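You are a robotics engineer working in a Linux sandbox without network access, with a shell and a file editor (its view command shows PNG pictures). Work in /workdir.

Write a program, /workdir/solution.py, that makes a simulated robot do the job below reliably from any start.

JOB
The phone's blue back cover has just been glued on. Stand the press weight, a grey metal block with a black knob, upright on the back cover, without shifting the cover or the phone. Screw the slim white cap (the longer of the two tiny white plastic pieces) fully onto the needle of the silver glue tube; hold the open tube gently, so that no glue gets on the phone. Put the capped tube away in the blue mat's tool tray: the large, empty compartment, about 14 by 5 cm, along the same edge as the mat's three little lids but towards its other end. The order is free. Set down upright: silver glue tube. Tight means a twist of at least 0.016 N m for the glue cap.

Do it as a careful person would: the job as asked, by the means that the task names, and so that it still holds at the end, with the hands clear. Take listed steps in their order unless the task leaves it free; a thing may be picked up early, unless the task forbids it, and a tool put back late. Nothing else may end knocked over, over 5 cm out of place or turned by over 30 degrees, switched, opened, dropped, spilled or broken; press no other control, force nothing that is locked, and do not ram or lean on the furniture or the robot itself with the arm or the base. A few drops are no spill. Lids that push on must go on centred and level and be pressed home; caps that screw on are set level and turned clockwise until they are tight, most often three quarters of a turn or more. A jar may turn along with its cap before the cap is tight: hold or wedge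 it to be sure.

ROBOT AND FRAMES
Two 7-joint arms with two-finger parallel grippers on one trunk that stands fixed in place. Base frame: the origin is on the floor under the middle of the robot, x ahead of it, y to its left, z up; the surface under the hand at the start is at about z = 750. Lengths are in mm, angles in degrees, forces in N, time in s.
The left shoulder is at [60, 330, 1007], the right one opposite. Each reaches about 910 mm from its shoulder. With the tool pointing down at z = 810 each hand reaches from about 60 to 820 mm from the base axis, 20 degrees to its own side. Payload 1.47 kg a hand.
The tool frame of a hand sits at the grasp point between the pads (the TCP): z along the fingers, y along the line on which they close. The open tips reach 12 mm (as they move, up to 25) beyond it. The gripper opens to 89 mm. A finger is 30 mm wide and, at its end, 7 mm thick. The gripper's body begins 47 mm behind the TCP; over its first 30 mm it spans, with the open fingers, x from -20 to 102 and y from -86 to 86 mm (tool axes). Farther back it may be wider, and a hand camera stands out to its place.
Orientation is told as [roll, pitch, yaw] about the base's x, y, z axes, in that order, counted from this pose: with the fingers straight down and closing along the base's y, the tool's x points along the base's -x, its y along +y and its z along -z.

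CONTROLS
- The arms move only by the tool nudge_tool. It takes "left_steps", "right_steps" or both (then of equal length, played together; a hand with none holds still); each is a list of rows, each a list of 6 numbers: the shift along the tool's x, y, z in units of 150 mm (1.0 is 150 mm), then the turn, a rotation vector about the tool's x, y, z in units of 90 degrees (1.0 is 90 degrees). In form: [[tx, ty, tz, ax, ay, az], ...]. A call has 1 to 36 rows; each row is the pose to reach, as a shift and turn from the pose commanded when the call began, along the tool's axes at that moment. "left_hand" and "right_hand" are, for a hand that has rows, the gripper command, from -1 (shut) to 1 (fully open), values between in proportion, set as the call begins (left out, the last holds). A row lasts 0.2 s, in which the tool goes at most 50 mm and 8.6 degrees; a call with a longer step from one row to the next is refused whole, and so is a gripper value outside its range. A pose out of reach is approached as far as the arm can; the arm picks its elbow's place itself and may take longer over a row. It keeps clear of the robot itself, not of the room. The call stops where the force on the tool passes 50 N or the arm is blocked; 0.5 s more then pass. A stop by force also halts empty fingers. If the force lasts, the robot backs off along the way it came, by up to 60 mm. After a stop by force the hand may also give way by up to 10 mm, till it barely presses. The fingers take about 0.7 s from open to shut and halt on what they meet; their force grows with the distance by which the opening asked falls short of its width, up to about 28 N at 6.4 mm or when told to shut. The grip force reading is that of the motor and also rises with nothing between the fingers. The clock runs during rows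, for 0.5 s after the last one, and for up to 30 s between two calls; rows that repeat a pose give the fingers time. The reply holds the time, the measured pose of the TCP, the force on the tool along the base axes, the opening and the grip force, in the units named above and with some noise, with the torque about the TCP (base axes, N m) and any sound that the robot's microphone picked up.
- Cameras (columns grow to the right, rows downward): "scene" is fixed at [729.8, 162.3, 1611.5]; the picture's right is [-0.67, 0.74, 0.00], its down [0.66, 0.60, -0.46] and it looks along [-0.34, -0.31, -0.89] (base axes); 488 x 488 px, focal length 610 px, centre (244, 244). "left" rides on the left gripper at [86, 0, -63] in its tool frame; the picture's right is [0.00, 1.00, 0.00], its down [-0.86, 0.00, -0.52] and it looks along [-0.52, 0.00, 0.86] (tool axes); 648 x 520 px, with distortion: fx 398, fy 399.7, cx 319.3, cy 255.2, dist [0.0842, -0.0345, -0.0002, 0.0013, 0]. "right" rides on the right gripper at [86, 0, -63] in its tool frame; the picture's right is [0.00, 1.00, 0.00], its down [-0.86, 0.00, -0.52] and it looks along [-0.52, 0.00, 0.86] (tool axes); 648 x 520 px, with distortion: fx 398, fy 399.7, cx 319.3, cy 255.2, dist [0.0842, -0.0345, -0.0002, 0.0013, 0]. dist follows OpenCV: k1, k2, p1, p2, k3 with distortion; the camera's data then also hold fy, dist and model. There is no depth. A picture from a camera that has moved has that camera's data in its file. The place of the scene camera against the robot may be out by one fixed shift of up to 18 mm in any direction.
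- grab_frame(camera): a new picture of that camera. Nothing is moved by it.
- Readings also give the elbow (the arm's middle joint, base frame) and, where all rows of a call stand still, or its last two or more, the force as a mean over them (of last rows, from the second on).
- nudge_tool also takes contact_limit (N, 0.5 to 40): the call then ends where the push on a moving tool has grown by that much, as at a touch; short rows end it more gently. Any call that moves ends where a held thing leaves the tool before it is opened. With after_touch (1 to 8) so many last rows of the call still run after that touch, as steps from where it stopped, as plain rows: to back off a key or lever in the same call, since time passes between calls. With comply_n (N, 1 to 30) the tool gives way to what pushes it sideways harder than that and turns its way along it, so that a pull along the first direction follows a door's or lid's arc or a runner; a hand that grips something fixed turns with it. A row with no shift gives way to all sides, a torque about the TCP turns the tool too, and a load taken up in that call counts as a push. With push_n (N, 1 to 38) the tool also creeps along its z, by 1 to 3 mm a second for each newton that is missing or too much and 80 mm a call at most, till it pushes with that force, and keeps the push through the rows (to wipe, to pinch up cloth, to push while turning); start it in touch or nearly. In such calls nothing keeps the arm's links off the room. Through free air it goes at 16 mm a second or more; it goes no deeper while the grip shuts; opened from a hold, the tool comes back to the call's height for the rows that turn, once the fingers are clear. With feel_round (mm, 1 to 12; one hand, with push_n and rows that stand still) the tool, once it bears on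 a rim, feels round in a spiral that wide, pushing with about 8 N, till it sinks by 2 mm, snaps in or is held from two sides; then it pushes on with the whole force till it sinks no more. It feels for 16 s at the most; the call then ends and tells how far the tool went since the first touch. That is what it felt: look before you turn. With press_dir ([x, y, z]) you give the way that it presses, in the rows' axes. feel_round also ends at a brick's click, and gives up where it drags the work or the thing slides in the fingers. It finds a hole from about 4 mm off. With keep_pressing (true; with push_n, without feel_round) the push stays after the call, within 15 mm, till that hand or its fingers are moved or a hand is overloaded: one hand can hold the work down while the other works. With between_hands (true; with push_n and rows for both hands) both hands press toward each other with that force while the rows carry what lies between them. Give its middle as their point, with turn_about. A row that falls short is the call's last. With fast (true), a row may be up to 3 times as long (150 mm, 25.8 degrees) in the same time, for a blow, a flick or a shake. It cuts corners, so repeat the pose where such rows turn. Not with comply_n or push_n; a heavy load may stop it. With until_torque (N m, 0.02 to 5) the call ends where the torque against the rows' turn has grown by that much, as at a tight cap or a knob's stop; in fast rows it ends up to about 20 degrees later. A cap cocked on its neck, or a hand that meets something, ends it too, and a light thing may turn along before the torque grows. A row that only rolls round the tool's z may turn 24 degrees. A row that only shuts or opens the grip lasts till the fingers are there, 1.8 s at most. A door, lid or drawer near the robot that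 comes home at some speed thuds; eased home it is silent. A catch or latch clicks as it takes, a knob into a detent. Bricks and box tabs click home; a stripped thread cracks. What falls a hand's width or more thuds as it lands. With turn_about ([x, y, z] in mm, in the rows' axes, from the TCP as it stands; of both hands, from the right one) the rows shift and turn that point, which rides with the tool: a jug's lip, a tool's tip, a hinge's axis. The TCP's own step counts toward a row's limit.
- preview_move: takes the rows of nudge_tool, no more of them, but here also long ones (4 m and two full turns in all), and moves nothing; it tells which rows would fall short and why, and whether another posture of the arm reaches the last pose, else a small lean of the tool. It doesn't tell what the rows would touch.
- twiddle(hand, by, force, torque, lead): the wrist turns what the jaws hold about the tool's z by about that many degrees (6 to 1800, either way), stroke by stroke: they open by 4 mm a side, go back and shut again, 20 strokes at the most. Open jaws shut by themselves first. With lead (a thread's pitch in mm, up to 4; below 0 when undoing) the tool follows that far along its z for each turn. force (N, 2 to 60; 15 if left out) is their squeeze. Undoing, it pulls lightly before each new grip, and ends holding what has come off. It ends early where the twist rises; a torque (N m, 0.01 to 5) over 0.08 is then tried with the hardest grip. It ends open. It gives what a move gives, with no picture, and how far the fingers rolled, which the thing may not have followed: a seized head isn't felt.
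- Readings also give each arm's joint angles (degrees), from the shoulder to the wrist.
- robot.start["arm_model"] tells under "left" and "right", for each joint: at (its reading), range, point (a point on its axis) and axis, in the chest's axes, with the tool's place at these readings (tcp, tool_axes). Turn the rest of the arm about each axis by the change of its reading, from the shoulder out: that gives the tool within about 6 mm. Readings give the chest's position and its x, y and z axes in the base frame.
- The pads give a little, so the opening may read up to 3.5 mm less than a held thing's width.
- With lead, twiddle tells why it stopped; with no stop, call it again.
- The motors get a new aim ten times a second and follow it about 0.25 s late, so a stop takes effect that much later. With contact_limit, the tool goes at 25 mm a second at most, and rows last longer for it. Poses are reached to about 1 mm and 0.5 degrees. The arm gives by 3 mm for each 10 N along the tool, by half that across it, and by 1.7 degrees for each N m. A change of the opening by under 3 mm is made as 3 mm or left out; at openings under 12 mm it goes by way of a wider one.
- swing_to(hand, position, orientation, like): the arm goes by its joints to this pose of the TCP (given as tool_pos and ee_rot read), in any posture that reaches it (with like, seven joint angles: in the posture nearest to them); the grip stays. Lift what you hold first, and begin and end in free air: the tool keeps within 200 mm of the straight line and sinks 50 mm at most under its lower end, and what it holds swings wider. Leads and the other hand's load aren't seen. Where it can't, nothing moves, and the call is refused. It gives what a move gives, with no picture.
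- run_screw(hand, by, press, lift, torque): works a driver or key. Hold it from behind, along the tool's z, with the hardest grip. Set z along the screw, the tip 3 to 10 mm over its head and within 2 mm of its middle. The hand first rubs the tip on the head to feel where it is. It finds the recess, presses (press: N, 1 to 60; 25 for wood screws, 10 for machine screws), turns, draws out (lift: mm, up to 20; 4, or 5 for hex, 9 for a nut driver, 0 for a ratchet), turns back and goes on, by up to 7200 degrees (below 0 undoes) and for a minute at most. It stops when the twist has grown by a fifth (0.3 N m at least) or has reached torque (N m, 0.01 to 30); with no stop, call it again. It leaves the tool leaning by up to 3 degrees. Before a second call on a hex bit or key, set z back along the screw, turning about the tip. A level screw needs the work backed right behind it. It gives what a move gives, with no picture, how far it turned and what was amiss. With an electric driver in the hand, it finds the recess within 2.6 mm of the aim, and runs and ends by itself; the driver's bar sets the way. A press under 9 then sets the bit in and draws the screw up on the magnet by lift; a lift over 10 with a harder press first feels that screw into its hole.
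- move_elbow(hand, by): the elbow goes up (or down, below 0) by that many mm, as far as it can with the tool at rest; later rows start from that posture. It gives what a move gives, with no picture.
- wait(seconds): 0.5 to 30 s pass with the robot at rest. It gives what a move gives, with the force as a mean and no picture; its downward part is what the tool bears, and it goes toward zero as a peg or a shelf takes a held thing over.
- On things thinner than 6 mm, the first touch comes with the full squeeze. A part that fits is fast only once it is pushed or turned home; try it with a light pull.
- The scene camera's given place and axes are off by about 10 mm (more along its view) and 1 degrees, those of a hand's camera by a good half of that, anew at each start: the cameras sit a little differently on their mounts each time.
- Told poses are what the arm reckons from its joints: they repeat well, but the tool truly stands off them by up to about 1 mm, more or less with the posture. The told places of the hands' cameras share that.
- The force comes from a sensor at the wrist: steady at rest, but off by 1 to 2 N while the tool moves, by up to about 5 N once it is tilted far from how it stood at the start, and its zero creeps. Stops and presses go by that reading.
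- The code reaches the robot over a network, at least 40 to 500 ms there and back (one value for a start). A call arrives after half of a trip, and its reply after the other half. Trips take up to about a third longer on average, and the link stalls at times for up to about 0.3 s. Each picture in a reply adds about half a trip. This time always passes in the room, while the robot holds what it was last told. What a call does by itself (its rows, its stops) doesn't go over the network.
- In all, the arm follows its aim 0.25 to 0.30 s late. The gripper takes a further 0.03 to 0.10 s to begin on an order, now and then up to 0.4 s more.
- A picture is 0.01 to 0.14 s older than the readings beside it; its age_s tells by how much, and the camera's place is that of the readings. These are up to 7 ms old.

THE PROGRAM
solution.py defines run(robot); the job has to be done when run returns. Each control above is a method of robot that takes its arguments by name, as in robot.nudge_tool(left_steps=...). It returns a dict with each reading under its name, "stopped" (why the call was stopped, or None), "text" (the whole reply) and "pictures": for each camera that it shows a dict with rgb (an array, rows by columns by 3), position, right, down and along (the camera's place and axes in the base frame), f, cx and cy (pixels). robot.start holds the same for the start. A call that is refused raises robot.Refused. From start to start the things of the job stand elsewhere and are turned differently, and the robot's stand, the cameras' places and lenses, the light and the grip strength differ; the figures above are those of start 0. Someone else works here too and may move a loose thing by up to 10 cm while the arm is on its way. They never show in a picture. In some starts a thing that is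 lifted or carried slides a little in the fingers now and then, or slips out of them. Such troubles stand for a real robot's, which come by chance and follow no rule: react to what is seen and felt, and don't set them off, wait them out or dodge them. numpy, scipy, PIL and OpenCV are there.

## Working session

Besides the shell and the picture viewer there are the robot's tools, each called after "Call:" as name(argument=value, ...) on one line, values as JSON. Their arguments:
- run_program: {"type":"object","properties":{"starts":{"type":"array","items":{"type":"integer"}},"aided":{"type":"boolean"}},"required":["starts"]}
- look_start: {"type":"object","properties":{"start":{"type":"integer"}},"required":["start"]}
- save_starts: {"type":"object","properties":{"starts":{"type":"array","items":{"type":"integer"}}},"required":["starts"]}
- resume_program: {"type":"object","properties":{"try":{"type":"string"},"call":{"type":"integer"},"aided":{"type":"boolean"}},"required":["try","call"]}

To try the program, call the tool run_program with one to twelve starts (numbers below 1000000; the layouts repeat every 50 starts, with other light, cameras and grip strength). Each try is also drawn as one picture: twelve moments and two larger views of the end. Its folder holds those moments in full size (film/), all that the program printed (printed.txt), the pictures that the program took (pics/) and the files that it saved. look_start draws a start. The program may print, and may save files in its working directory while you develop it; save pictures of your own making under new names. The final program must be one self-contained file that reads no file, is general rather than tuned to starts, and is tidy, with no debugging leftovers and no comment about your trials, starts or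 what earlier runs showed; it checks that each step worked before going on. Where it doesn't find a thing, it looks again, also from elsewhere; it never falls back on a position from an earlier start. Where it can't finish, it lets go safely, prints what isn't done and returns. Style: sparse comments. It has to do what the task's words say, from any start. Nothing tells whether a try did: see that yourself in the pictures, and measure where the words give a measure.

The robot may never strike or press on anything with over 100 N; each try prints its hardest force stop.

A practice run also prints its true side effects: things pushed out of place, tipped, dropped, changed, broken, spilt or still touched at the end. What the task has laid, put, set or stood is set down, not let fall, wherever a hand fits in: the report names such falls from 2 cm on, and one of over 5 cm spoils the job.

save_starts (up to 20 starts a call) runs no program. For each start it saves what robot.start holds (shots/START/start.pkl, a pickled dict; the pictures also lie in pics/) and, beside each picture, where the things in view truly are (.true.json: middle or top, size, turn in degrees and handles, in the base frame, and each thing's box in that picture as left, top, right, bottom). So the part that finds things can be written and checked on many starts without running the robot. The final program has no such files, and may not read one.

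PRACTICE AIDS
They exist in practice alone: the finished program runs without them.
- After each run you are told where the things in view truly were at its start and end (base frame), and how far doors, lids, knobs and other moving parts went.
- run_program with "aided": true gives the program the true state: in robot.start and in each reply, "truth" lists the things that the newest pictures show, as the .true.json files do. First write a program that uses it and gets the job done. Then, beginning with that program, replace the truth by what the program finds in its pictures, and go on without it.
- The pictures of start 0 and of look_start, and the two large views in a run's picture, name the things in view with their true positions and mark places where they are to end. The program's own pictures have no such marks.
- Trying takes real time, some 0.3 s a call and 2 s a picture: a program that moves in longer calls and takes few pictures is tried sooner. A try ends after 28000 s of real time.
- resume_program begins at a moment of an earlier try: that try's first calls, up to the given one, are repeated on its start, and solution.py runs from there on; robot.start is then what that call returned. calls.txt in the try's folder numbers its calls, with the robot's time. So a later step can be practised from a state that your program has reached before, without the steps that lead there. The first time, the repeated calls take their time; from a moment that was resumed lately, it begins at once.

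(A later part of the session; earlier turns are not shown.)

Call:
run_program(starts=[79,81,82,83], aided=true)

```text
start 79: the program ran to its end; ended at 680 s after 365 calls; force stops 0; side effects: none; picture: runs/053_start79/film.png
truly, at the start (base frame, mm): press weight middle [657.0, -190.0, 776.0], turned 96.0 degrees; phone back cover middle [434.0, 25.0, 762.0], turned -90.0 degrees; glue tube middle [451.0, -112.0, 766.0], turned 171.0 degrees; mat tool tray top [572.0, -137.0, 753.0], turned -90.0 degrees; glue cap middle [433.0, 139.0, 757.0], turned -175.0 degrees; holder thumb screw middle [496.0, 282.0, 772.0], turned to 0.0 degrees (shut 0.0, open 360.0); screwdriver swivel cap middle [405.0, -286.0, 759.0], turned to 0.0 degrees (shut 0.0, open 360.0); dispensing tip middle [543.0, 151.0, 756.0], turned -144.0 degrees; paste jar lid middle [373.0, 300.0, 769.0], turned -90.0 degrees; stained wipe middle [408.0, 271.0, 754.0], its own corners [[413.0, 239.0, 750.0], [407.0, 232.0, 751.0], [400.0, 239.0, 752.0], [400.0, 248.0, 753.0]], 31% lying open; metal opening pick middle [535.0, 105.0, 755.0], turned -90.0 degrees; holder backstop middle [496.0, 282.0, 760.0], slid to 0.0 (shut 0.0, open 20.0); precision screwdriver middle [470.0, -297.0, 757.0], turned 81.0 degrees; sprung holder jaw middle [542.0, 272.0, 762.0], slid to -0.0 (shut 0.0, open 24.0); opened phone middle [434.0, 25.0, 757.0], turned -83.0 degrees; solder paste jar middle [373.0, 300.0, 760.0], turned -90.0 degrees
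truly, at the end (base frame, mm): press weight middle [435.0, 27.0, 788.0], turned 103.0 degrees; phone back cover middle [434.0, 25.0, 762.0], turned -90.0 degrees; glue tube middle [573.0, -136.0, 806.0], turned 89.0 degrees; mat tool tray top [573.0, -137.0, 753.0], turned -90.0 degrees; paste jar lid middle [373.0, 300.0, 769.0], turned -90.0 degrees; solder paste jar middle [373.0, 300.0, 760.0], turned -90.0 degrees; screwdriver swivel cap middle [405.0, -286.0, 759.0], turned to 0.0 degrees (shut 0.0, open 360.0); precision screwdriver middle [470.0, -297.0, 757.0], turned 81.0 degrees; stained wipe middle [408.0, 271.0, 754.0], its own corners [[413.0, 239.0, 750.0], [407.0, 232.0, 751.0], [400.0, 239.0, 752.0], [400.0, 248.0, 753.0]], 31% lying open; battery charger middle [483.0, -497.0, 758.0], turned -90.0 degrees; charger switch middle [456.0, -549.0, 769.0], slid to 0.0 (shut 0.0, open 10.0); glue stripper motor middle [601.0, 366.0, 774.0], turned 22.0 degrees; circuit board holder middle [539.0, 275.0, 760.0], turned -102.0 degrees; stripper rod middle [628.0, 299.0, 773.0], turned to 0.0 degrees (shut 0.0, open 360.0); glue cap middle [573.0, -136.0, 850.0], turned -1.0 degrees; spare battery middle [600.0, -495.0, 752.0], turned -87.0 degrees
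truly, parts that move: holder thumb screw turns from 0 (shut) to 360 (open) degrees: 0 at the start, 0 to 0 on the way, 0 at the end; screwdriver swivel cap turns from 0 (shut) to 360 (open) degrees: 0 at the start, 0 to 0 on the way, 0 at the end; holder backstop slides from 0 (shut) to 20 (open) mm: 0 at the start, 0 to 0 on the way, 0 at the end; sprung holder jaw slides from 0 (shut) to 24 (open) mm: -0 at the start, -0 to -0 on the way, -0 at the end; stripper switch slides from 0 (shut) to 8 (open) mm: 0 at the start, 0 to 0 on the way, 0 at the end; holder side jaw slides from 0 (shut) to 16 (open) mm: 0 at the start, 0 to 0 on the way, 0 at the end; stripper rod turns from 0 (shut) to 360 (open) degrees: 0 at the start, 0 to 0 on the way, 0 at the end; charger switch slides from 0 (shut) to 10 (open) mm: 0 at the start, 0 to 0 on the way, 0 at the end
stand_tube: the right hand lost what it held
stand_tube: the right hand lost what it held
stand_tube: the right hand lost what it held
stand_tube: the lying open tube is not where it was looked for
stand_tube: the right hand lost what it held
stand_tube: the standing capped tube is not where it was looked for
cap_tube: forced
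place_weight: forced
place_weight: the right hand lost what it held

start 81: the program ran to its end; ended at 1275 s after 810 calls; force stops 0; side effects: none; picture: runs/053_start81/film.png
truly, at the start (base frame, mm): press weight middle [869.0, 41.0, 776.0], turned 7.0 degrees; phone back cover middle [484.0, 25.0, 762.0], turned -90.0 degrees; glue tube middle [501.0, -112.0, 766.0], turned 171.0 degrees; mat tool tray top [622.0, -137.0, 753.0], turned -90.0 degrees; paste jar lid middle [423.0, 300.0, 769.0], turned -90.0 degrees; glue cap middle [483.0, 139.0, 757.0], turned -175.0 degrees; holder thumb screw middle [546.0, 282.0, 772.0], turned to 0.0 degrees (shut 0.0, open 360.0); stained wipe middle [458.0, 271.0, 754.0], its own corners [[463.0, 239.0, 750.0], [457.0, 232.0, 751.0], [450.0, 239.0, 752.0], [450.0, 248.0, 753.0]], 31% lying open; solder paste jar middle [423.0, 300.0, 760.0], turned -90.0 degrees; holder backstop middle [546.0, 282.0, 760.0], slid to 0.0 (shut 0.0, open 20.0); sprung holder jaw middle [592.0, 272.0, 762.0], slid to -0.0 (shut 0.0, open 24.0); dispensing tip middle [593.0, 151.0, 756.0], turned -144.0 degrees; circuit board holder middle [589.0, 275.0, 760.0], turned -102.0 degrees; metal opening pick middle [585.0, 105.0, 755.0], turned -90.0 degrees; left mat lid middle [635.0, 158.0, 759.0], turned to -0.0 degrees (shut 0.0, open 150.0); opened phone middle [484.0, 25.0, 757.0], turned -83.0 degrees
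truly, at the end (base frame, mm): press weight middle [485.0, 26.0, 788.0], turned 77.0 degrees; phone back cover middle [483.0, 25.0, 762.0], turned -90.0 degrees; glue tube middle [489.0, -174.0, 806.0], turned -180.0 degrees; mat tool tray top [622.0, -137.0, 753.0], turned -90.0 degrees; paste jar lid middle [423.0, 300.0, 769.0], turned -90.0 degrees; solder paste jar middle [423.0, 300.0, 760.0], turned -90.0 degrees; screwdriver swivel cap middle [455.0, -286.0, 759.0], turned to 0.0 degrees (shut 0.0, open 360.0); stained wipe middle [458.0, 271.0, 754.0], its own corners [[463.0, 239.0, 750.0], [457.0, 232.0, 751.0], [450.0, 239.0, 752.0], [450.0, 248.0, 753.0]], 31% lying open; precision screwdriver middle [520.0, -297.0, 757.0], turned 81.0 degrees; battery charger middle [533.0, -497.0, 758.0], turned -90.0 degrees; charger switch middle [506.0, -549.0, 769.0], slid to 0.0 (shut 0.0, open 10.0); circuit board holder middle [589.0, 275.0, 760.0], turned -102.0 degrees; glue cap middle [484.0, -153.0, 766.0], turned 137.0 degrees; glue stripper motor middle [651.0, 366.0, 774.0], turned 22.0 degrees; stripper rod middle [678.0, 299.0, 773.0], turned to 0.0 degrees (shut 0.0, open 360.0); spare battery middle [650.0, -495.0, 752.0], turned -87.0 degrees
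truly, parts that move: holder thumb screw turns from 0 (shut) to 360 (open) degrees: 0 at the start, 0 to 0 on the way, 0 at the end; holder backstop slides from 0 (shut) to 20 (open) mm: 0 at the start, 0 to 0 on the way, 0 at the end; sprung holder jaw slides from 0 (shut) to 24 (open) mm: -0 at the start, -0 to -0 on the way, -0 at the end; left mat lid turns from 0 (shut) to 150 (open) degrees: -0 at the start, -0 to -0 on the way, -0 at the end; stripper switch slides from 0 (shut) to 8 (open) mm: 0 at the start, 0 to 0 on the way, 0 at the end; holder side jaw slides from 0 (shut) to 16 (open) mm: 0 at the start, 0 to 0 on the way, 0 at the end; screwdriver swivel cap turns from 0 (shut) to 360 (open) degrees: 0 at the start, 0 to 0 on the way, 0 at the end; right mat lid turns from 0 (shut) to 150 (open) degrees: -0 at the start, -0 to -0 on the way, -0 at the end
stand_tube: the standing capped tube is not where it was looked for
stand_tube: the lying open tube is not where it was looked for
stand_tube: the right hand lost what it held
stand_tube: the right hand lost what it held
stand_tube: the right hand lost what it held
stand_tube: the right hand lost what it held
cap_tube: forced
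cap_tube: the left hand lost what it held
cap_tube: the cap is nowhere to be seen
cap_tube: the cap is nowhere to be seen
cap_tube: the cap is nowhere to be seen
cap_tube: the cap is nowhere to be seen
cap_tube: the cap is nowhere to be seen
cap_tube: the cap is nowhere to be seen
cap_tube: the cap is nowhere to be seen
cap_tube: the cap is nowhere to be seen
cap_tube: the cap is nowhere to be seen
cap_tube: the cap is nowhere to be seen
cap_tube: the cap is nowhere to be seen
cap_tube: the cap is nowhere to be seen
cap_tube: the cap is nowhere to be seen
cap_tube: the cap is nowhere to be seen
cap_tube: the cap is nowhere to be seen
cap_tube: the cap is nowhere to be seen
place_weight: forced
Not done: the cap is not tight on the tube.
Not done: the tube is not standing in the tray.

start 82: the program ran to its end; ended at 561 s after 263 calls; force stops 0; side effects: none; picture: runs/053_start82/film.png
truly, at the start (base frame, mm): press weight middle [778.0, -137.0, 776.0], turned 91.0 degrees; phone back cover middle [534.0, 25.0, 762.0], turned -90.0 degrees; glue tube middle [551.0, -112.0, 766.0], turned 171.0 degrees; mat tool tray top [672.0, -137.0, 753.0], turned -90.0 degrees; screwdriver swivel cap middle [505.0, -286.0, 759.0], turned to 0.0 degrees (shut 0.0, open 360.0); precision screwdriver middle [570.0, -297.0, 757.0], turned 81.0 degrees; paste jar lid middle [473.0, 300.0, 769.0], turned -90.0 degrees; glue cap middle [533.0, 139.0, 757.0], turned -175.0 degrees; solder paste jar middle [473.0, 300.0, 760.0], turned -90.0 degrees; stained wipe middle [508.0, 271.0, 754.0], its own corners [[513.0, 239.0, 750.0], [507.0, 232.0, 751.0], [500.0, 239.0, 752.0], [500.0, 248.0, 753.0]], 31% lying open; sensor ribbon middle [512.0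, -18.0, 762.0]; holder thumb screw middle [596.0, 282.0, 772.0], turned to 0.0 degrees (shut 0.0, open 360.0); silicone repair mat middle [560.0, -31.0, 754.0], turned -90.0 degrees; holder backstop middle [596.0, 282.0, 760.0], slid to 0.0 (shut 0.0, open 20.0); opened phone middle [534.0, 25.0, 757.0], turned -83.0 degrees; dispensing tip middle [643.0, 151.0, 756.0], turned -144.0 degrees
truly, at the end (base frame, mm): press weight middle [534.0, 28.0, 788.0], turned 97.0 degrees; phone back cover middle [534.0, 25.0, 762.0], turned -90.0 degrees; glue tube middle [674.0, -136.0, 806.0], turned 89.0 degrees; mat tool tray top [673.0, -137.0, 753.0], turned -90.0 degrees; paste jar lid middle [473.0, 300.0, 769.0], turned -90.0 degrees; solder paste jar middle [473.0, 300.0, 760.0], turned -90.0 degrees; screwdriver swivel cap middle [505.0, -286.0, 759.0], turned to 0.0 degrees (shut 0.0, open 360.0); stained wipe middle [508.0, 271.0, 754.0], its own corners [[513.0, 239.0, 750.0], [507.0, 232.0, 751.0], [500.0, 239.0, 752.0], [500.0, 248.0, 753.0]], 31% lying open; precision screwdriver middle [570.0, -297.0, 757.0], turned 81.0 degrees; battery charger middle [583.0, -497.0, 758.0], turned -90.0 degrees; charger switch middle [556.0, -549.0, 769.0], slid to 0.0 (shut 0.0, open 10.0); sprung holder jaw middle [642.0, 272.0, 762.0], slid to -0.0 (shut 0.0, open 24.0); circuit board holder middle [639.0, 275.0, 760.0], turned -102.0 degrees; glue stripper motor middle [701.0, 366.0, 774.0], turned 22.0 degrees; holder side jaw middle [693.0, 275.0, 762.0], slid to 0.0 (shut 0.0, open 16.0); glue cap middle [674.0, -136.0, 850.0], turned 44.0 degrees
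truly, parts that move: screwdriver swivel cap turns from 0 (shut) to 360 (open) degrees: 0 at the start, 0 to 0 on the way, 0 at the end; holder thumb screw turns from 0 (shut) to 360 (open) degrees: 0 at the start, 0 to 0 on the way, 0 at the end; holder backstop slides from 0 (shut) to 20 (open) mm: 0 at the start, 0 to 0 on the way, 0 at the end; sprung holder jaw slides from 0 (shut) to 24 (open) mm: -0 at the start, -0 to -0 on the way, -0 at the end; right mat lid turns from 0 (shut) to 150 (open) degrees: -0 at the start, -0 to -0 on the way, -0 at the end; middle mat lid turns from 0 (shut) to 150 (open) degrees: -0 at the start, -0 to -0 on the way, -0 at the end; left mat lid turns from 0 (shut) to 150 (open) degrees: -0 at the start, -0 to -0 on the way, -0 at the end; holder side jaw slides from 0 (shut) to 16 (open) mm: 0 at the start, 0 to 0 on the way, 0 at the end
stand_tube: the standing capped tube is not where it was looked for
cap_tube: forced
place_weight: forced

start 83: the program ran to its end; ended at 479 s after 282 calls; force stops 0; side effects: none; picture: runs/053_start83/film.png
truly, at the start (base frame, mm): press weight middle [898.0, -320.0, 776.0], turned 0.0 degrees; phone back cover middle [534.0, -25.0, 762.0], turned -90.0 degrees; glue tube middle [551.0, -162.0, 766.0], turned 171.0 degrees; mat tool tray top [672.0, -187.0, 753.0], turned -90.0 degrees; screwdriver swivel cap middle [505.0, -336.0, 759.0], turned to 0.0 degrees (shut 0.0, open 360.0); precision screwdriver middle [570.0, -347.0, 757.0], turned 81.0 degrees; sensor ribbon middle [512.0, -68.0, 762.0]; silicone repair mat middle [560.0, -81.0, 754.0], turned -90.0 degrees; glue cap middle [533.0, 89.0, 757.0], turned -175.0 degrees; paste jar lid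 middle [473.0, 250.0, 769.0], turned -90.0 degrees; opened phone middle [534.0, -25.0, 757.0], turned -83.0 degrees; solder paste jar middle [473.0, 250.0, 760.0], turned -90.0 degrees; stained wipe middle [508.0, 221.0, 754.0], its own corners [[513.0, 189.0, 750.0], [507.0, 182.0, 751.0], [500.0, 189.0, 752.0], [500.0, 198.0, 753.0]], 31% lying open; battery charger middle [583.0, -547.0, 758.0], turned -90.0 degrees; charger switch middle [556.0, -599.0, 769.0], slid to 0.0 (shut 0.0, open 10.0); holder thumb screw middle [596.0, 232.0, 772.0], turned to 0.0 degrees (shut 0.0, open 360.0)
truly, at the end (base frame, mm): press weight middle [533.0, -24.0, 788.0], turned 96.0 degrees; phone back cover middle [534.0, -25.0, 762.0], turned -90.0 degrees; glue tube middle [672.0, -186.0, 806.0], turned 90.0 degrees; mat tool tray top [673.0, -187.0, 753.0], turned -90.0 degrees; screwdriver swivel cap middle [505.0, -336.0, 759.0], turned to 0.0 degrees (shut 0.0, open 360.0); paste jar lid middle [473.0, 250.0, 769.0], turned -90.0 degrees; solder paste jar middle [473.0, 250.0, 760.0], turned -90.0 degrees; precision screwdriver middle [570.0, -347.0, 757.0], turned 81.0 degrees; stained wipe middle [508.0, 221.0, 754.0], its own corners [[513.0, 189.0, 750.0], [507.0, 182.0, 751.0], [500.0, 189.0, 752.0], [500.0, 198.0, 753.0]], 31% lying open; battery charger middle [583.0, -547.0, 758.0], turned -90.0 degrees; charger switch middle [556.0, -599.0, 769.0], slid to 0.0 (shut 0.0, open 10.0); glue cap middle [672.0, -186.0, 850.0], turned 91.0 degrees; sprung holder jaw middle [642.0, 222.0, 762.0], slid to -0.0 (shut 0.0, open 24.0); circuit board holder middle [639.0, 225.0, 760.0], turned -102.0 degrees; glue stripper motor middle [701.0, 316.0, 774.0], turned 22.0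 degrees; holder side jaw middle [693.0, 225.0, 762.0], slid to 0.0 (shut 0.0, open 16.0)
truly, parts that move: screwdriver swivel cap turns from 0 (shut) to 360 (open) degrees: 0 at the start, 0 to 0 on the way, 0 at the end; charger switch slides from 0 (shut) to 10 (open) mm: 0 at the start, 0 to 0 on the way, 0 at the end; holder thumb screw turns from 0 (shut) to 360 (open) degrees: 0 at the start, 0 to 0 on the way, 0 at the end; holder backstop slides from 0 (shut) to 20 (open) mm: 0 at the start, 0 to 0 on the way, 0 at the end; right mat lid turns from 0 (shut) to 150 (open) degrees: -0 at the start, -0 to -0 on the way, -0 at the end; middle mat lid turns from 0 (shut) to 150 (open) degrees: -0 at the start, -0 to -0 on the way, -0 at the end; left mat lid turns from 0 (shut) to 150 (open) degrees: -0 at the start, -0 to -0 on the way, -0 at the end; sprung holder jaw slides from 0 (shut) to 24 (open) mm: -0 at the start, -0 to -0 on the way, -0 at the end
stand_tube: the lying open tube is not where it was looked for
stand_tube: the standing capped tube is not where it was looked for
cap_tube: forced
place_weight: forced
```

```bash
cd /workdir && python3 dev/sm.py 053
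```

```text
79: find_ {[451, -112, 766] y171 t90} stand <53 (20, 0, -12)> <62 the right hand lost what it held> find_ {[456, -100, 766] y172 t90} stand <85 (20, 0, -12)> <95 the right hand lost what it held> find_ {[477, -91, 766] y172 t90} stand <118 (20, 0, -12)> <128 the right hand lost what it held> find_ {[479, -80, 766] y-179 t90} stand <151 (10, 180, 5)> <151 the lying open tube is not where it was looked for> find_ {[468, -153, 766] y-179 t90} stand <175 (20, 0, -12)> <184 the right hand lost what it held> find_ {[471, -139, 766] y180 t90} stand <206 (20, 0, -12)> t(-1.|t0) <229 back> <237 the standing capped tube is not where it was looked for> find_ {[496, -106, 766] y180 t90} stand <261 (20, 0, -12)> t(-0.6|t1) cap_t <326 cap l [498. -89.2 895.9] h-167 l-35 w8.2 g27.6 F[ 0.6 -1.1 0> <327 heard: thud> <327 forced> find_ {[495, -176, 806] y180 t0} cap_t tight R360 place <552 weight r [559.8 -37.4 836.7] h15 l15 w22.8 g28.0 F[ 0.3 0. -> <553 forced> place <581 the right hand lost what it held> place stow z872.8 
    680 END [435, 27, 788] y103 t1 [434, 25, 762] y-90 t1 [573, -136, 806] y89 t0 [573, -136, 850] y-1 t0
81: find_ {[501, -112, 766] y171 t90} stand <45 (20, 0, -12)> t(-0.6|t1) <66 back> <73 the standing capped tube is not where it was looked for> find_ {[489, -104, 766] y-179 t90} stand <95 (20, 0, -12)> <95 the lying open tube is not where it was looked for> find_ {[556, -151, 766] y144 t90} stand <114 (20, 0, -12)> <126 the right hand lost what it held> find_ {[556, -149, 766] y144 t90} stand <145 (20, 0, -12)> <151 the right hand lost what it held> find_ {[556, -149, 766] y144 t90} stand <173 (10, 0, 5)> find_ {[489, -136, 766] y-178 t90} stand <212 (20, 0, -12)> <218 the right hand lost what it held> find_ {[488, -136, 766] y-178 t90} stand <238 (10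, 0, 5)> find_ {[489, -136, 766] y-179 t90} stand <273 (20, 0, -12)> <279 the right hand lost what it held> find_ {[489, -136, 766] y-179 t90} stand <298 (10, 0, 5)> find_ {[490, -135, 766] y-180 t90} stand <337 (20, 0, -12)> t(-0.2|t1) cap_t <393 cap l [530.3 -28.2 855.8] h-125 l6 w8.1 g27.8 F[-1. -0.2 0.2> <394 forced> find_ {[489, -174, 806] y-180 t0} cap_t <456 heard: thud> <456 the left hand lost what it held> find_ {[489, -174, 806] y-180 t0} cap_t <491 the cap is not where it was looked for> <504 the cap is nowhere to be seen> find_ {[489, -174, 806] y-180 t0} cap_t <536 the cap is not where it was looked for> <547 the cap is nowhere to be seen> find_ {[489, -174, 806] y-180 t0} cap_t <578 the cap is not where it was looked for> <590 the cap is nowhere to be seen> find_ {[489, -174, 806] y-180 t0} cap_t <621 the cap is not wh ... 831.7] h42 l52 w23.5 g27.8 F[-1.4 -1.9 > <1214 forced> place 
    1275 END [485, 26, 788] y77 t1 [483, 25, 762] y-90 t1 [489, -174, 806] y-180 t0 [484, -153, 766] y137 t0
82: find_ {[551, -112, 766] y171 t90} stand <58 (20, 0, -12)> t(-1.|t1) <87 back> <97 the standing capped tube is not where it was looked for> find_ {[511, -106, 766] y180 t90} stand <125 (20, 0, -12)> t(-1.|t1) cap_t <193 cap l [555.8 113.8 816.8] h-85 l45 w8.0 g27.8 F[-0.6 0.6 -0.> <194 forced> find_ {[511, -176, 806] y-180 t0} cap_t tight R360 place <441 weight r [ 768.4 -133.6 837.2] h15 l23 w23.5 g28.1 F[ 0. -0.> <443 forced> place stow z873.2 
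    561 END [534, 28, 788] y97 t1 [534, 25, 762] y-90 t1 [674, -136, 806] y89 t0 [674, -136, 850] y44 t0
83: find_ {[551, -162, 766] y171 t90} stand <46 (20, 0, -12)> <46 the lying open tube is not where it was looked for> find_ {[479, -164, 766] y-153 t90} stand <66 (20, 0, -12)> t(-0.6|t1) <90 back> <99 the standing capped tube is not where it was looked for> find_ {[508, -155, 766] y-179 t90} stand <122 (20, 0, -12)> t(-0.6|t0) cap_t <180 cap l [583. -58.2 840.9] h-110 l20 w8.4 g25.5 F[-0.3 -0.8 0.> <182 forced> find_ {[511, -224, 806] y-180 t0} cap_t tight R360 place <376 right hand would fall short: row 16, 17, 18, 19 (row 16: the> <381 weight r [ 817.1 -241.9 832.9] h26 l46 w22.1 g25.9 F[-0.3 0.> <383 forced> place stow z872.8 
    478 END [533, -24, 788] y96 t1 [534, -25, 762] y-90 t1 [672, -186, 806] y90 t0 [672, -186, 850] y91 t0
```

```bash
cd /workdir && awk '$1>=100 && $1<=470' runs/053_start81/log.txt | grep -v "travel\|fit v.* r280\|standing capped\|lying capped" | cut -c1-170
```

```text
107      fit v11 lying open tube r110 [ 555.  -150.8  753. ] a54 sc 0.83 err [-1.   0.2] | [556, -151, 766] y144 t90
107      fit v11 standing open tube r110 [ 572.6 -143.   753. ] a242 sc 0.48 err [16.6  8. ] | [556, -151, 766] y144 t90
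107 STEP stand_tube
114   PINCH (20, 0, -12)
114      fit v12 lying open tube r28 [ 554.6 -152.2  753. ] a54 sc 0.82 err [-1.4 -1.2] | [556, -151, 766] y144 t90
119   feel True r [ 566.9 -134.5  783.9] h54 l-12 w45.9 g0.1 F[-0.5  0.   0.2] j6 57
119      fit v13 lying open tube r18 [ 554.6 -152.2  753. ] a54 sc 0.79 err [-1.4 -1.2] | [556, -151, 766] y144 t90
120   grip 29.3 r [ 567.2 -134.   785.3] h54 l-12 w30.5 g3.6 F[-0.8  0.4  2.4] j6 57
121   grip 37.2 r [ 566.9 -133.9  784.4] h54 l-12 w36.7 g0.1 F[-1.9 -0.2  2. ] j6 57
123   grip 28.2 r [ 567.3 -133.9  784.5] h54 l-12 w30.5 g7.4 F[-1.2 -0.2  2.4] j6 57
126   TROUBLE the right hand lost what it held
127   grip 45.3 r [ 560.2 -138.3  812.9] h55 l3 w45.1 g0.0 F[-0.3  0.  -0.2] j6 40
129 STEP find_tube
137      fit v15 lying open tube r110 [ 555. -149.  753.] a54 sc 0.83 err [-1.  0.] | [556, -149, 766] y144 t90
137      fit v15 standing open tube r110 [ 572.8 -140.8  753. ] a243 sc 0.48 err [16.9  8.2] | [556, -149, 766] y144 t90
137 STEP stand_tube
145   PINCH (20, 0, -12)
145      fit v16 lying open tube r28 [ 554.6 -150.4  753. ] a54 sc 0.82 err [-1.4 -1.4] | [556, -149, 766] y144 t90
149   feel True r [ 566.7 -133.2  783.8] h54 l-12 w46.4 g0.0 F[-0.7  0.4  0.5] j6 58
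149      fit v17 lying open tube r18 [ 554.6 -150.4  753. ] a54 sc 0.79 err [-1.4 -1.4] | [556, -149, 766] y144 t90
151   TROUBLE the right hand lost what it held
154   feel True r [ 567.8 -133.1  784. ] h54 l-12 w30.0 g2.2 F[-0.1  0.2  0.1] j6 58
156   grip 48.0 r [ 567.1 -133.3  784.2] h54 l-12 w48.1 g0.1 F[-0.5  0.   0.1] j6 58
158 STEP find_tube
166      fit v19 lying open tube r110 [ 555.4 -148.8  753. ] a54 sc 0.82 err [-0.6  0.2] | [556, -149, 766] y144 t90
166      fit v19 standing open tube r110 [ 573. -141.  753.] a243 sc 0.48 err [17.  8.] | [556, -149, 766] y144 t90
166 STEP stand_tube
173   PINCH (10, 0, 5)
173      fit v20 lying open tube r28 [ 555.4 -149.8  753. ] a54 sc 0.82 err [-0.6 -0.8] | [556, -149, 766] y144 t90
178   feel True r [ 561.4 -140.5  782. ] h54 l5 w48.9 g0.1 F[-0.9 -0.2  0.6] j6 34
178      fit v21 lying open tube r18 [ 555.  -150.2  753. ] a54 sc 0.82 err [-1.  -1.2] | [556, -149, 766] y144 t90
179   grip 31.3 r [ 562.  -140.9  782.8] h54 l5 w32.1 g0.8 F[-0.8 -1.9  2.4] j6 33
180   grip 38.3 r [ 561.5 -140.5  782.3] h54 l5 w38.1 g0.1 F[-1.5  0.4  1.2] j6 33
181   grip 29.3 r [ 562.1 -141.1  782.8] h54 l5 w31.6 g4.9 F[-0.3 -1.2  2.5] j6 33
183   grip 37.6 r [ 561.8 -140.5  782.3] h54 l5 w37.5 g0.1 F[-1.3  0.6  1.3] j6 34
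184   grip 28.6 r [ 562.2 -141.2  783.1] h54 l5 w31.6 g5.4 F[ 0.3 -1.8  2.1] j6 34
192   feel True r [ 489.3 -126.   782.9] h90 l5 w31.3 g5.4 F[-0.4  0.   0.3] j6 31
193   grip 49.3 r [ 489.3 -126.   782.9] h90 l5 w49.7 g0.1 F[-0.6 -0.2  0. ] j6 31
193 STEP find_tube
204      fit v23 lying open tube r110 [ 488.6 -135.8  753. ] a92 sc 0.79 err [-0.4  0.2] | [489, -136, 766] y-178 t90
204      fit v23 standing open tube r110 [ 507.6 -122.6  753. ] a270 sc 0.41 err [18.7 13.4] | [489, -136, 766] y-178 t90
204 STEP stand_tube
212   PINCH (20, 0, -12)
212      fit v24 lying open tube r28 [ 489.6 -138.4  753. ] a92 sc 0.81 err [ 0.6 -2.4] | [489, -136, 766] y-178 t90
215   feel False r [ 487.5 -115.6  781. ] h92 l-12 w46.7 g0.1 F[-0.3 -0.3  0. ] j6 45
215      fit v25 lying open tube r18 [ 489.2 -139.4  753. ] a91 sc 0.78 err [ 0.2 -3.4] | [489, -136, 766] y-178 t90
218   TROUBLE the right hand lost what it held
219   grip 48.5 r [ 487.5 -115.6  781.4] h92 l-12 w48.9 g0.0 F[-0.4 -0.1  0. ] j6 45
221 STEP find_tube
230      fit v27 lying open tube r110 [ 487.6 -136.2  753. ] a92 sc 0.77 err [-0.4 -0.2] | [488, -136, 766] y-178 t90
230      fit v27 standing open tube r110 [ 508.3 -152.8  753. ] a279 sc 0.41 err [ 20.3 -16.8] | [488, -136, 766] y-178 t90
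230 STEP stand_tube
238   PINCH (10, 0, 5)
238      fit v28 lying open tube r28 [ 488.6 -137.8  753. ] a92 sc 0.81 err [ 0.6 -1.8] | [488, -136, 766] y-178 t90
241   feel False r [ 487.  -126.2  779.7] h92 l5 w48.9 g0.0 F[-0.5  0.   0. ] j6 31
241      fit v29 lying open tube r18 [ 488.6 -138.4  753. ] a92 sc 0.69 err [ 0.6 -2.4] | [488, -136, 766] y-178 t90
242   grip 31.3 r [ 487.2 -126.1  780.1] h92 l5 w31.3 g0.0 F[0.  0.1 0.4] j6 31
244   grip 38.3 r [ 487.2 -126.1  780. ] h92 l5 w38.1 g0.0 F[-0.3 -0.1  0. ] j6 31
245   grip 29.3 r [ 487.2 -126.1  780.1] h92 l5 w30.8 g2.8 F[-0.3 -0.2  0.3] j6 31
246   grip 36.9 r [ 487.2 -126.1  780.1] h92 l5 w37.3 g0.1 F[-0.4  0.1  0. ] j6 31
248   grip 27.9 r [ 487.2 -126.2  780.2] h92 l5 w30.5 g8.3 F[-0.5 -0.2  0.1] j6 31
254   feel False r [ 489.3 -126.1  780. ] h90 l5 w30.5 g8.0 F[-0.2 -0.1  0.2] j6 32
255   grip 48.5 r [ 489.3 -126.1  780. ] h90 l5 w48.3 g0.1 F[-0.4 -0.2  0.2] j6 32
255 STEP find_tube
266      fit v31 lying open tube r110 [ 488.6 -135.8  753. ] a90 sc 0.78 err [-0.4  0.2] | [489, -136, 766] y-179 t90
266      fit v31 standing open tube r110 [ 507.4 -122.7  753. ] a270 sc 0.41 err [18.4 13.3] | [489, -136, 766] y-179 t90
266 STEP stand_tube
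273   PINCH (20, 0, -12)
273      fit v32 lying open tube r28 [ 489.4 -138.2  753. ] a91 sc 0.80 err [ 0.4 -2.2] | [489, -136, 766] y-179 t90
276   feel False r [ 488.7 -115.1  781.2] h90 l-12 w46.7 g0.0 F[-0.4  0.   0. ] j6 45
276      fit v33 lying open tube r18 [ 489.8 -139.2  753. ] a91 sc 0.78 err [ 0.8 -3.2] | [489, -136, 766] y-179 t90
279   TROUBLE the right hand lost what it held
280   grip 48.0 r [ 488.5 -115.3  781.2] h90 l-12 w47.5 g0.0 F[-0.3 -0.2  0. ] j6 45
282 STEP find_tube
290      fit v35 lying open tube r110 [ 488.  -136.2  753. ] a91 sc 0.77 err [-1.  -0.2] | [489, -136, 766] y-179 t90
290      fit v35 standing open tube r110 [ 507.8 -152.8  753. ] a279 sc 0.41 err [ 18.9 -16.8] | [489, -136, 766] y-179 t90
290 STEP stand_tube
298   PINCH (10, 0, 5)
298      fit v36 lying open tube r28 [ 488.6 -137.6  753. ] a91 sc 0.80 err [-0.4 -1.6] | [489, -136, 766] y-179 t90
301   feel False r [ 487.8 -126.7  779.5] h91 l5 w48.9 g0.1 F[-0.2  0.1  0.3] j6 31
301      fit v37 lying open tube r18 [ 488.6 -138.2  753. ] a91 sc 0.69 err [-0.4 -2.2] | [489, -136, 766] y-179 t90
303   grip 31.3 r [ 487.9 -126.7  779.8] h91 l5 w31.3 g0.3 F[0.  0.1 0.5] j6 31
304   grip 38.3 r [ 487.8 -126.7  779.8] h91 l5 w38.1 g0.1 F[-0.2  0.1  0.2] j6 31
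305   grip 29.3 r [ 487.9 -126.8  779.8] h91 l5 w30.8 g3.1 F[-0.2 -0.2  0.5] j6 31
306   grip 37.0 r [ 487.9 -126.8  779.8] h91 l5 w37.3 g0.2 F[-0.2  0.2  0.2] j6 31
308   grip 28.0 r [ 487.9 -126.8  779.9] h91 l5 w30.5 g4.6 F[-0.3 -0.1  0.4] j6 31
309   grip 36.2 r [ 487.9 -126.8  779.9] h91 l5 w36.7 g0.0 F[-0.2  0.1  0.2] j6 31
310   grip 27.2 r [ 487.9 -126.9  780. ] h91 l5 w30.5 g9.3 F[-0.3 -0.1  0.3] j6 31
316   feel False r [ 489.7 -125.7  780.2] h90 l5 w30.5 g8.9 F[-0.4  0.3  0.8] j6 31
318   grip 48.5 r [ 489.5 -125.8  779.9] h90 l5 w48.1 g0.1 F[-0.3  0.   0. ] j6 31
318 STEP find_tube
329      fit v39 lying open tube r110 [ 489.2 -134.8  753. ] a90 sc 0.78 err [-0.8  0.2] | [490, -135, 766] y-180 t90
329      fit v39 standing open tube r110 [ 508.8 -151.3  753. ] a278 sc 0.41 err [ 18.9 -16.3] | [490, -135, 766] y-180 t90
329 STEP stand_tube
337   PINCH (20, 0, -12)
337      fit v40 lying open tube r28 [ 489.8 -137.2  753. ] a90 sc 0.79 err [-0.2 -2.2] | [490, -135, 766] y-180 t90
340   feel False r [ 488.6 -115.1  780.8] h90 l-12 w46.4 g0.1 F[-0.1  0.   0.3] j6 45
340      fit v41 lying open tube r18 [ 489.8 -138.2  753. ] a90 sc 0.77 err [-0.2 -3.2] | [490, -135, 766] y-180 t90
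341   grip 29.3 r [ 488.6 -115.1  781.1] h90 l-12 w30.0 g1.0 F[0.2 0.  0.7] j6 45
342   grip 36.3 r [ 488.6 -115.1  781.1] h90 l-12 w35.9 g0.0 F[-0.2  0.1  0.1] j6 45
344   grip 27.3 r [ 488.6 -115.1  781.2] h90 l-12 w29.7 g6.0 F[-0.3 -0.1  0.4] j6 45
350   tilt [ -0.2 180. ] [488, -175, 823] y-180 t1
358   feel True r [ 488.4 -189.   825.4] h90 l79 w29.7 g5.0 F[-0.4  0.  -0.3] j6 76
359   grip 55.0 r [ 488.5 -188.9  825.4] h90 l79 w54.8 g0.1 F[-0.6  0.   0.2] j6 76
365      fit v43 standing open tube r25 [ 489.6 -174.9  753. ] a177 sc 0.81 err [ 0.6 -0.9] | [489, -174, 806] y-180 t0
365 STEP cap_tube
365      fit v44 standing open tube r25 [ 489.6 -174.1  753. ] a177 sc 0.81 err [ 0.6 -0.1] | [489, -174, 806] y-180 t0
373      fit v46 cap r110 [481.8 139.  753. ] a275 sc 0.94 err [-1.2  0. ] | [483, 139, 757] y-175 t92
381      fit v47 cap r12 [482.4 139.9 753. ] a275 sc 0.94 err [-0.6  0.9] | [483, 139, 757] y-175 t92
386   feel True l [481.4 153.  781. ] h-85 l45 w21.6 g0.1 F[-0.4 -1.7  0.8] j6 60
387      fit v48 cap r6 [482.7 139.6 753. ] a275 sc 0.91 err [-0.3  0.6] | [483, 139, 757] y-175 t92
388   grip 0.0 l [481.7 153.1 782.2] h-85 l45 w8.1 g27.9 F[-0.6 -1.7  0.3] j6 60
393   FORCED cap l [530.3 -28.2 855.8] h-125 l6 w8.1 g27.8 F[-1.  -0.2  0.2] j6 63
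394   grip 33.1 l [530.3 -28.7 855. ] h-124 l6 w33.2 g0.2 F[-0.9 -0.3  0.3] j6 63
394   TROUBLE forced
396   grip 51.2 l [530.3 -28.8 855. ] h-124 l6 w51.3 g0.1 F[-0.9 -0.4  0.4] j6 63
399   grip 72.8 r [ 511.6 -266.3  838.7] h104 l75 w72.9 g0.0 F[-0.8 -0.1  0.4] j6 89
406 STEP find_tube
415      fit v50 lying open tube r110 [ 491.  -167.4  753. ] a209 sc 0.47 err [2.  6.6] | [489, -174, 806] y-180 t0
415      fit v50 standing open tube r110 [ 489.2 -173.4  753. ] a185 sc 0.82 err [0.2 0.6] | [489, -174, 806] y-180 t0
415 STEP cap_tube
424      fit v51 standing open tube r25 [ 489.7 -175.2  753. ] a177 sc 0.81 err [ 0.7 -1.2] | [489, -174, 806] y-180 t0
432      fit v53 cap r110 [553.8 -15.8 753. ] a227 sc 0.94 err [-0.2  0.2] | [554, -16, 757] y135 t92
439      fit v54 cap r12 [555.  -14.9 753. ] a227 sc 0.94 err [1.  1.1] | [554, -16, 757] y135 t92
444   feel True l [564.1  -5.8 780.9] h-133 l45 w21.6 g0.0 F[-2.  -0.8  1.8] j6 72
445      fit v55 cap r6 [554.9 -15.3 753. ] a227 sc 0.90 err [0.9 0.7] | [554, -16, 757] y135 t92
447   grip 0.0 l [564.1  -5.7 782.1] h-133 l45 w8.1 g28.1 F[-1.8 -0.4  1.1] j6 72
453      fit v56 standing open tube r25 [ 489.7 -174.9  753. ] a179 sc 0.82 err [ 0.7 -0.9] | [489, -174, 806] y-180 t0
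456    !! heard: thud
456   TROUBLE the left hand lost what it held
457   grip 18.0 l [ 464.5 -172.9  904.3] h-180 l-48 w18.1 g0.1 F[ 0.6 -2.8 -0.6] j6 49
461   grip 72.8 r [ 511.  -265.3  839.1] h104 l75 w72.9 g0.0 F[-0.4 -0.1  0.3] j6 90
467 STEP find_tube
```

```bash
cd /workdir && grep -v "travel\|fit v" runs/053_start79/log.txt | awk '$1<=235 || ($1>545 && $1<620)' | cut -c1-150; grep "roll" runs/053_start82/log.txt | cut -c1-150
```

```text
0 STEP survey
14   mount [-5.8 -1.3 -4.2]
29   mount [  1.4   3.8 -12. ]
35 STEP find_tube
45 STEP stand_tube
53   PINCH (20, 0, -12)
57   feel False r [453.4 -92.2 781. ] h81 l-12 w45.9 g0.0 F[0.1 0.  0. ] j6 46
59   grip 29.3 r [453.4 -91.9 781.5] h81 l-12 w31.6 g5.7 F[ 0.4 -0.1  0.4] j6 46
62   TROUBLE the right hand lost what it held
64   grip 47.2 r [ 464.1 -132.3  840.1] h84 l37 w47.3 g0.1 F[ 0.1 -0.1 -0.1] j6 39
66 STEP find_tube
76 STEP stand_tube
85   PINCH (20, 0, -12)
88   feel False r [458.5 -80.6 781.6] h82 l-12 w45.9 g0.1 F[ 0.1 -0.2  0.3] j6 48
90   grip 29.3 r [458.7 -80.5 781.9] h82 l-12 w31.6 g5.4 F[ 0.3 -0.2  0.9] j6 48
95   TROUBLE the right hand lost what it held
96   grip 47.2 r [ 478.8 -155.   846.1] h87 l57 w47.3 g0.0 F[ 0.1 -0.1 -0.2] j6 58
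98 STEP find_tube
109 STEP stand_tube
118   PINCH (20, 0, -12)
121   feel False r [478.6 -71.3 781.1] h82 l-12 w46.2 g0.0 F[ 0.1 -0.2  0.1] j6 49
123   grip 29.3 r [478.7 -71.1 781.6] h83 l-12 w31.6 g5.1 F[ 0.4 -0.1  0.6] j6 49
128   TROUBLE the right hand lost what it held
129   grip 47.2 r [ 487.3 -157.4  846.5] h88 l60 w47.3 g0.1 F[ 0.2 -0.3  0. ] j6 61
132 STEP find_tube
141 STEP stand_tube
151   PINCH (10, 180, 5)
151   TROUBLE the lying open tube is not where it was looked for
153   grip 67.0 r [479.2 -70.7 819.5] h-89 l5 w66.6 g0.0 F[ 0.3 -0.1  0. ] j6 45
156 STEP find_tube
166 STEP stand_tube
175   PINCH (20, 0, -12)
178   feel False r [ 467.7 -132.7  781.5] h91 l-12 w45.9 g0.1 F[ 0.3 -0.3  0.2] j6 42
180   grip 29.3 r [ 467.8 -132.5  781.9] h91 l-12 w31.6 g5.6 F[ 0.4 -0.2  0.4] j6 42
184   TROUBLE the right hand lost what it held
185   grip 46.9 r [ 473.3 -150.5  831.9] h91 l25 w46.9 g0.0 F[ 0.3  0.  -0.2] j6 38
188 STEP find_tube
198 STEP stand_tube
206   PINCH (20, 0, -12)
210   feel False r [ 470.9 -118.8  781.1] h90 l-12 w45.9 g0.0 F[ 0.2 -0.1  0.1] j6 44
212   grip 29.3 r [ 471.1 -118.4  781.6] h90 l-12 w31.6 g5.2 F[0.4 0.4 0.5] j6 45
218   tilt [ -1. 180.] [495, -176, 824] y180 t0
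227   feel True r [ 495.2 -191.1  826.2] h90 l78 w31.6 g4.9 F[0.3 0.  0.1] j6 77
229   FORCED back
231   grip 55.0 r [ 495.3 -173.2  826.6] h90 l78 w54.7 g0.0 F[ 0.4 -0.2 -0.3] j6 76
547   grip 0.0 r [ 653.4 -190.2  811.3] h13 l15 w22.8 g27.7 F[ 0.1  0.2 -0.3] j6 27
552   FORCED weight r [559.8 -37.4 836.7] h15 l15 w22.8 g28.0 F[ 0.3  0.  -7.4] j6 27
553   grip 47.8 r [560.3 -37.1 837.5] h15 l15 w47.3 g0.1 F[ 0.3 -0.1 -0.3] j6 27
553   TROUBLE forced
554   grip 65.3 r [560.1 -37.2 837.2] h15 l15 w65.3 g0.1 F[ 0.3 -0.1 -0.3] j6 27
557 STEP place_weight
577   feel False r [559.8 -39.2 813.8] h30 l15 w50.0 g0.0 F[ 0.2 -0.1 -0.1] j6 23
580   grip 0.0 r [559.6 -39.  814. ] h30 l15 w23.5 g28.4 F[-0.3  0.6 -0.2] j6 23
581   TROUBLE the right hand lost what it held
583   grip 18.0 r [550.2 -21.3 837.6] h30 l15 w18.0 g0.0 F[ 0.  -0.2 -0.2] j6 26
585 STEP place_weight
608   feel False r [555.2 -42.4 813.6] h31 l15 w50.0 g0.0 F[ 0.1 -0.2 -0.3] j6 23
610   grip 0.0 r [555.3 -42.6 813.9] h31 l15 w23.5 g27.7 F[ 0.2 -1.1 -0.1] j6 23
339   roll 180 False r [ 513.2 -176.4  872.2] h-6 l0 w8.5 g28.0 F[-1.7 -0.5  7.1] j6 48 turned 0
372   roll 180 False r [ 514.3 -176.2  872.4] h-6 l0 w8.5 g28.2 F[-0.5 -0.6  6.7] j6 48 turned 179
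402   roll 225 True r [ 515.  -174.1  872.6] h-16 l0 w8.5 g28.4 F[ 0.1 -0.3  0.1] j6 48 turned 360
```

```bash
cd /workdir && cat > dev/slips.py <<'E'
import glob,re,collections
rows=[]
for d in sorted(glob.glob('runs/0[3-9]*_start*')):
    try: L=open(d+'/log.txt').read().split('\n')
    except: continue
    step=None; g=None; n=0; tight=False
    ev=[]
    for i,l in enumerate(L):
        p=l.split()
        if len(p)<2: continue
        if p[1]=='STEP':
            if g: ev.append((step,g,res))
            step=p[2]; g=None; res='ok'
        elif p[1]=='grip' and step in('stand_tube','cap_tube','place_weight','stow'):
            m=re.search(r' g([\d.]+)',l); f=float(m.group(1))
            if f>2.5 and res=='ok': g=f
        elif p[1]=='TROUBLE' and 'lost' in l and g: res='LOST'
        elif p[1]=='TROUBLE' and 'turned in' in l and g: res='turn'
        elif p[1]=='tilt' and res=='ok':
            t=float(re.search(r'\[\s*(\S+)',l).group(1))
            if abs(t)>4: res='slid'
    if g: ev.append((step,g,res))
    rows+= [(d,)+e for e in ev]
    if any(e[2]!='ok' for e in ev): print(d[5:],' '.join('%s:%.0f%s'%(e[0][:4],e[1],'' if e[2]=='ok' else '*'+e[2]) for e in ev))
c=collections.Counter()
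for d,s,g,r in rows:
    c[(s,int(g) if s=='stand_tube' else 0,r)]+=1
for k in sorted(c): print(k,c[k])
E
python3 dev/slips.py
```

```text
Traceback (most recent call last):
  File "/workdir/dev/slips.py", line 19, in <module>
    elif p[1]=='tilt' and res=='ok':
                          ^^^
NameError: name 'res' is not defined. Did you mean: 're'?
```

```bash
cd /workdir && sed -i 's/step=None; g=None; n=0; tight=False/step=None; g=None; res="ok"/' dev/slips.py && python3 dev/slips.py
```

```text
037_start28 stan:7 cap_:28 plac:28 stow:28 stan:5*LOST stan:5 stow:28
037_start30 stan:8 cap_:28 plac:28 stow:23 stan:8*slid stow:28
037_start35 stan:6 cap_:28 plac:28 stow:28*LOST stan:6*LOST stan:6*LOST stan:6
037_start7 stan:5 stan:7*slid stan:7 stan:6*LOST plac:24
045_start2 stan:6 stan:7*LOST stan:6*slid cap_:28 plac:28 stow:28 stow:28
045_start3 stan:8 stan:7*slid cap_:28 plac:28 stow:28 stan:13*slid stow:28
046_start55 stan:6*slid cap_:27 plac:28 stow:28
046_start56 stan:6*LOST stan:5 cap_:28 plac:27 stow:28
046_start60 stan:8*LOST stan:5*slid cap_:28 plac:28 stow:28
047_start62 stan:7*LOST stan:7 cap_:25 plac:25 stow:25
047_start64 stan:5*slid cap_:27 plac:28 stow:27*LOST
048_start64 stan:5 cap_:28 plac:28 stow:28 stan:14*LOST stan:13*slid stow:28 stan:13 stan:11*slid stow:28 stan:15*slid stan:11*slid stow:28 stan:16*slid stow:28
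048_start72 stan:6 cap_:25 plac:25 stow:25 stan:12*slid stow:25 stan:11*slid stow:24 stow:25
048_start73 stan:5 cap_:28 plac:28 stow:28 stow:28*LOST stan:12*slid stow:28 stow:27
049_start74 stan:9 cap_:28 plac:28 stow:28 stan:13 stan:14 stan:10*slid stow:28 stan:15 stan:11 stan:16*slid stow:28 stan:16 stan:13
049_start75 stan:5 cap_:28 plac:28 stow:27 stan:13 stan:11 stan:13*slid stow:28 stan:11 stan:13 stow:28 stan:14 stan:14*slid stow:28 stan:13 stan:10*slid stan:10*slid stow:28 stan:13 stan:11 stan:11*slid stow:28
051_start74 stan:7 cap_:28 plac:28 stow:28 stan:14 stan:15 stan:10*slid stow:28 stan:10 stan:10 stan:12 stow:28 stan:13 stan:11 stan:11*slid stow:28 stan:14 stan:13 stan:10 stow:28
051_start76 stan:8 cap_:23 plac:24 stow:22 stan:13 stan:13 stan:13*slid stan:11*slid stow:23 stan:11 stan:10 stan:11 stow:22 stan:11 stan:12 stan:13*slid stow:23 stan:11 stan:13 stan:12 stow:23
053_start79 stan:6*LOST stan:5*LOST stan:5*LOST stan:6*LOST stan:5 stan:6 cap_:28 cap_:28 plac:28 plac:28*LOST plac:28 stow:28
053_start81 stan:6 stan:7*LOST stan:5 stan:8 stan:9 stan:6 cap_:28 cap_:28*LOST plac:28 plac:28
('cap_tube', 0, 'LOST') 1
('cap_tube', 0, 'ok') 44
('place_weight', 0, 'LOST') 1
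('place_weight', 0, 'ok') 46
('stand_tube', 5, 'LOST') 8
('stand_tube', 5, 'ok') 25
('stand_tube', 5, 'slid') 4
('stand_tube', 6, 'LOST') 3
('stand_tube', 6, 'ok') 10
('stand_tube', 7, 'LOST') 1
('stand_tube', 7, 'ok') 8
('stand_tube', 7, 'slid') 2
('stand_tube', 8, 'LOST') 1
('stand_tube', 8, 'ok') 5
('stand_tube', 8, 'slid') 1
('stand_tube', 9, 'ok') 1
('stand_tube', 10, 'ok') 10
('stand_tube', 10, 'slid') 8
('stand_tube', 11, 'ok') 3
('stand_tube', 11, 'slid') 4
('stand_tube', 12, 'ok') 9
('stand_tube', 12, 'slid') 2
('stand_tube', 13, 'LOST') 1
('stand_tube', 13, 'ok') 6
('stand_tube', 13, 'slid') 3
('stand_tube', 14, 'ok') 5
('stand_tube', 14, 'slid') 1
('stand_tube', 15, 'ok') 2
('stand_tube', 15, 'slid') 2
('stand_tube', 16, 'slid') 1
('stow', 0, 'LOST') 3
('stow', 0, 'ok') 67
```

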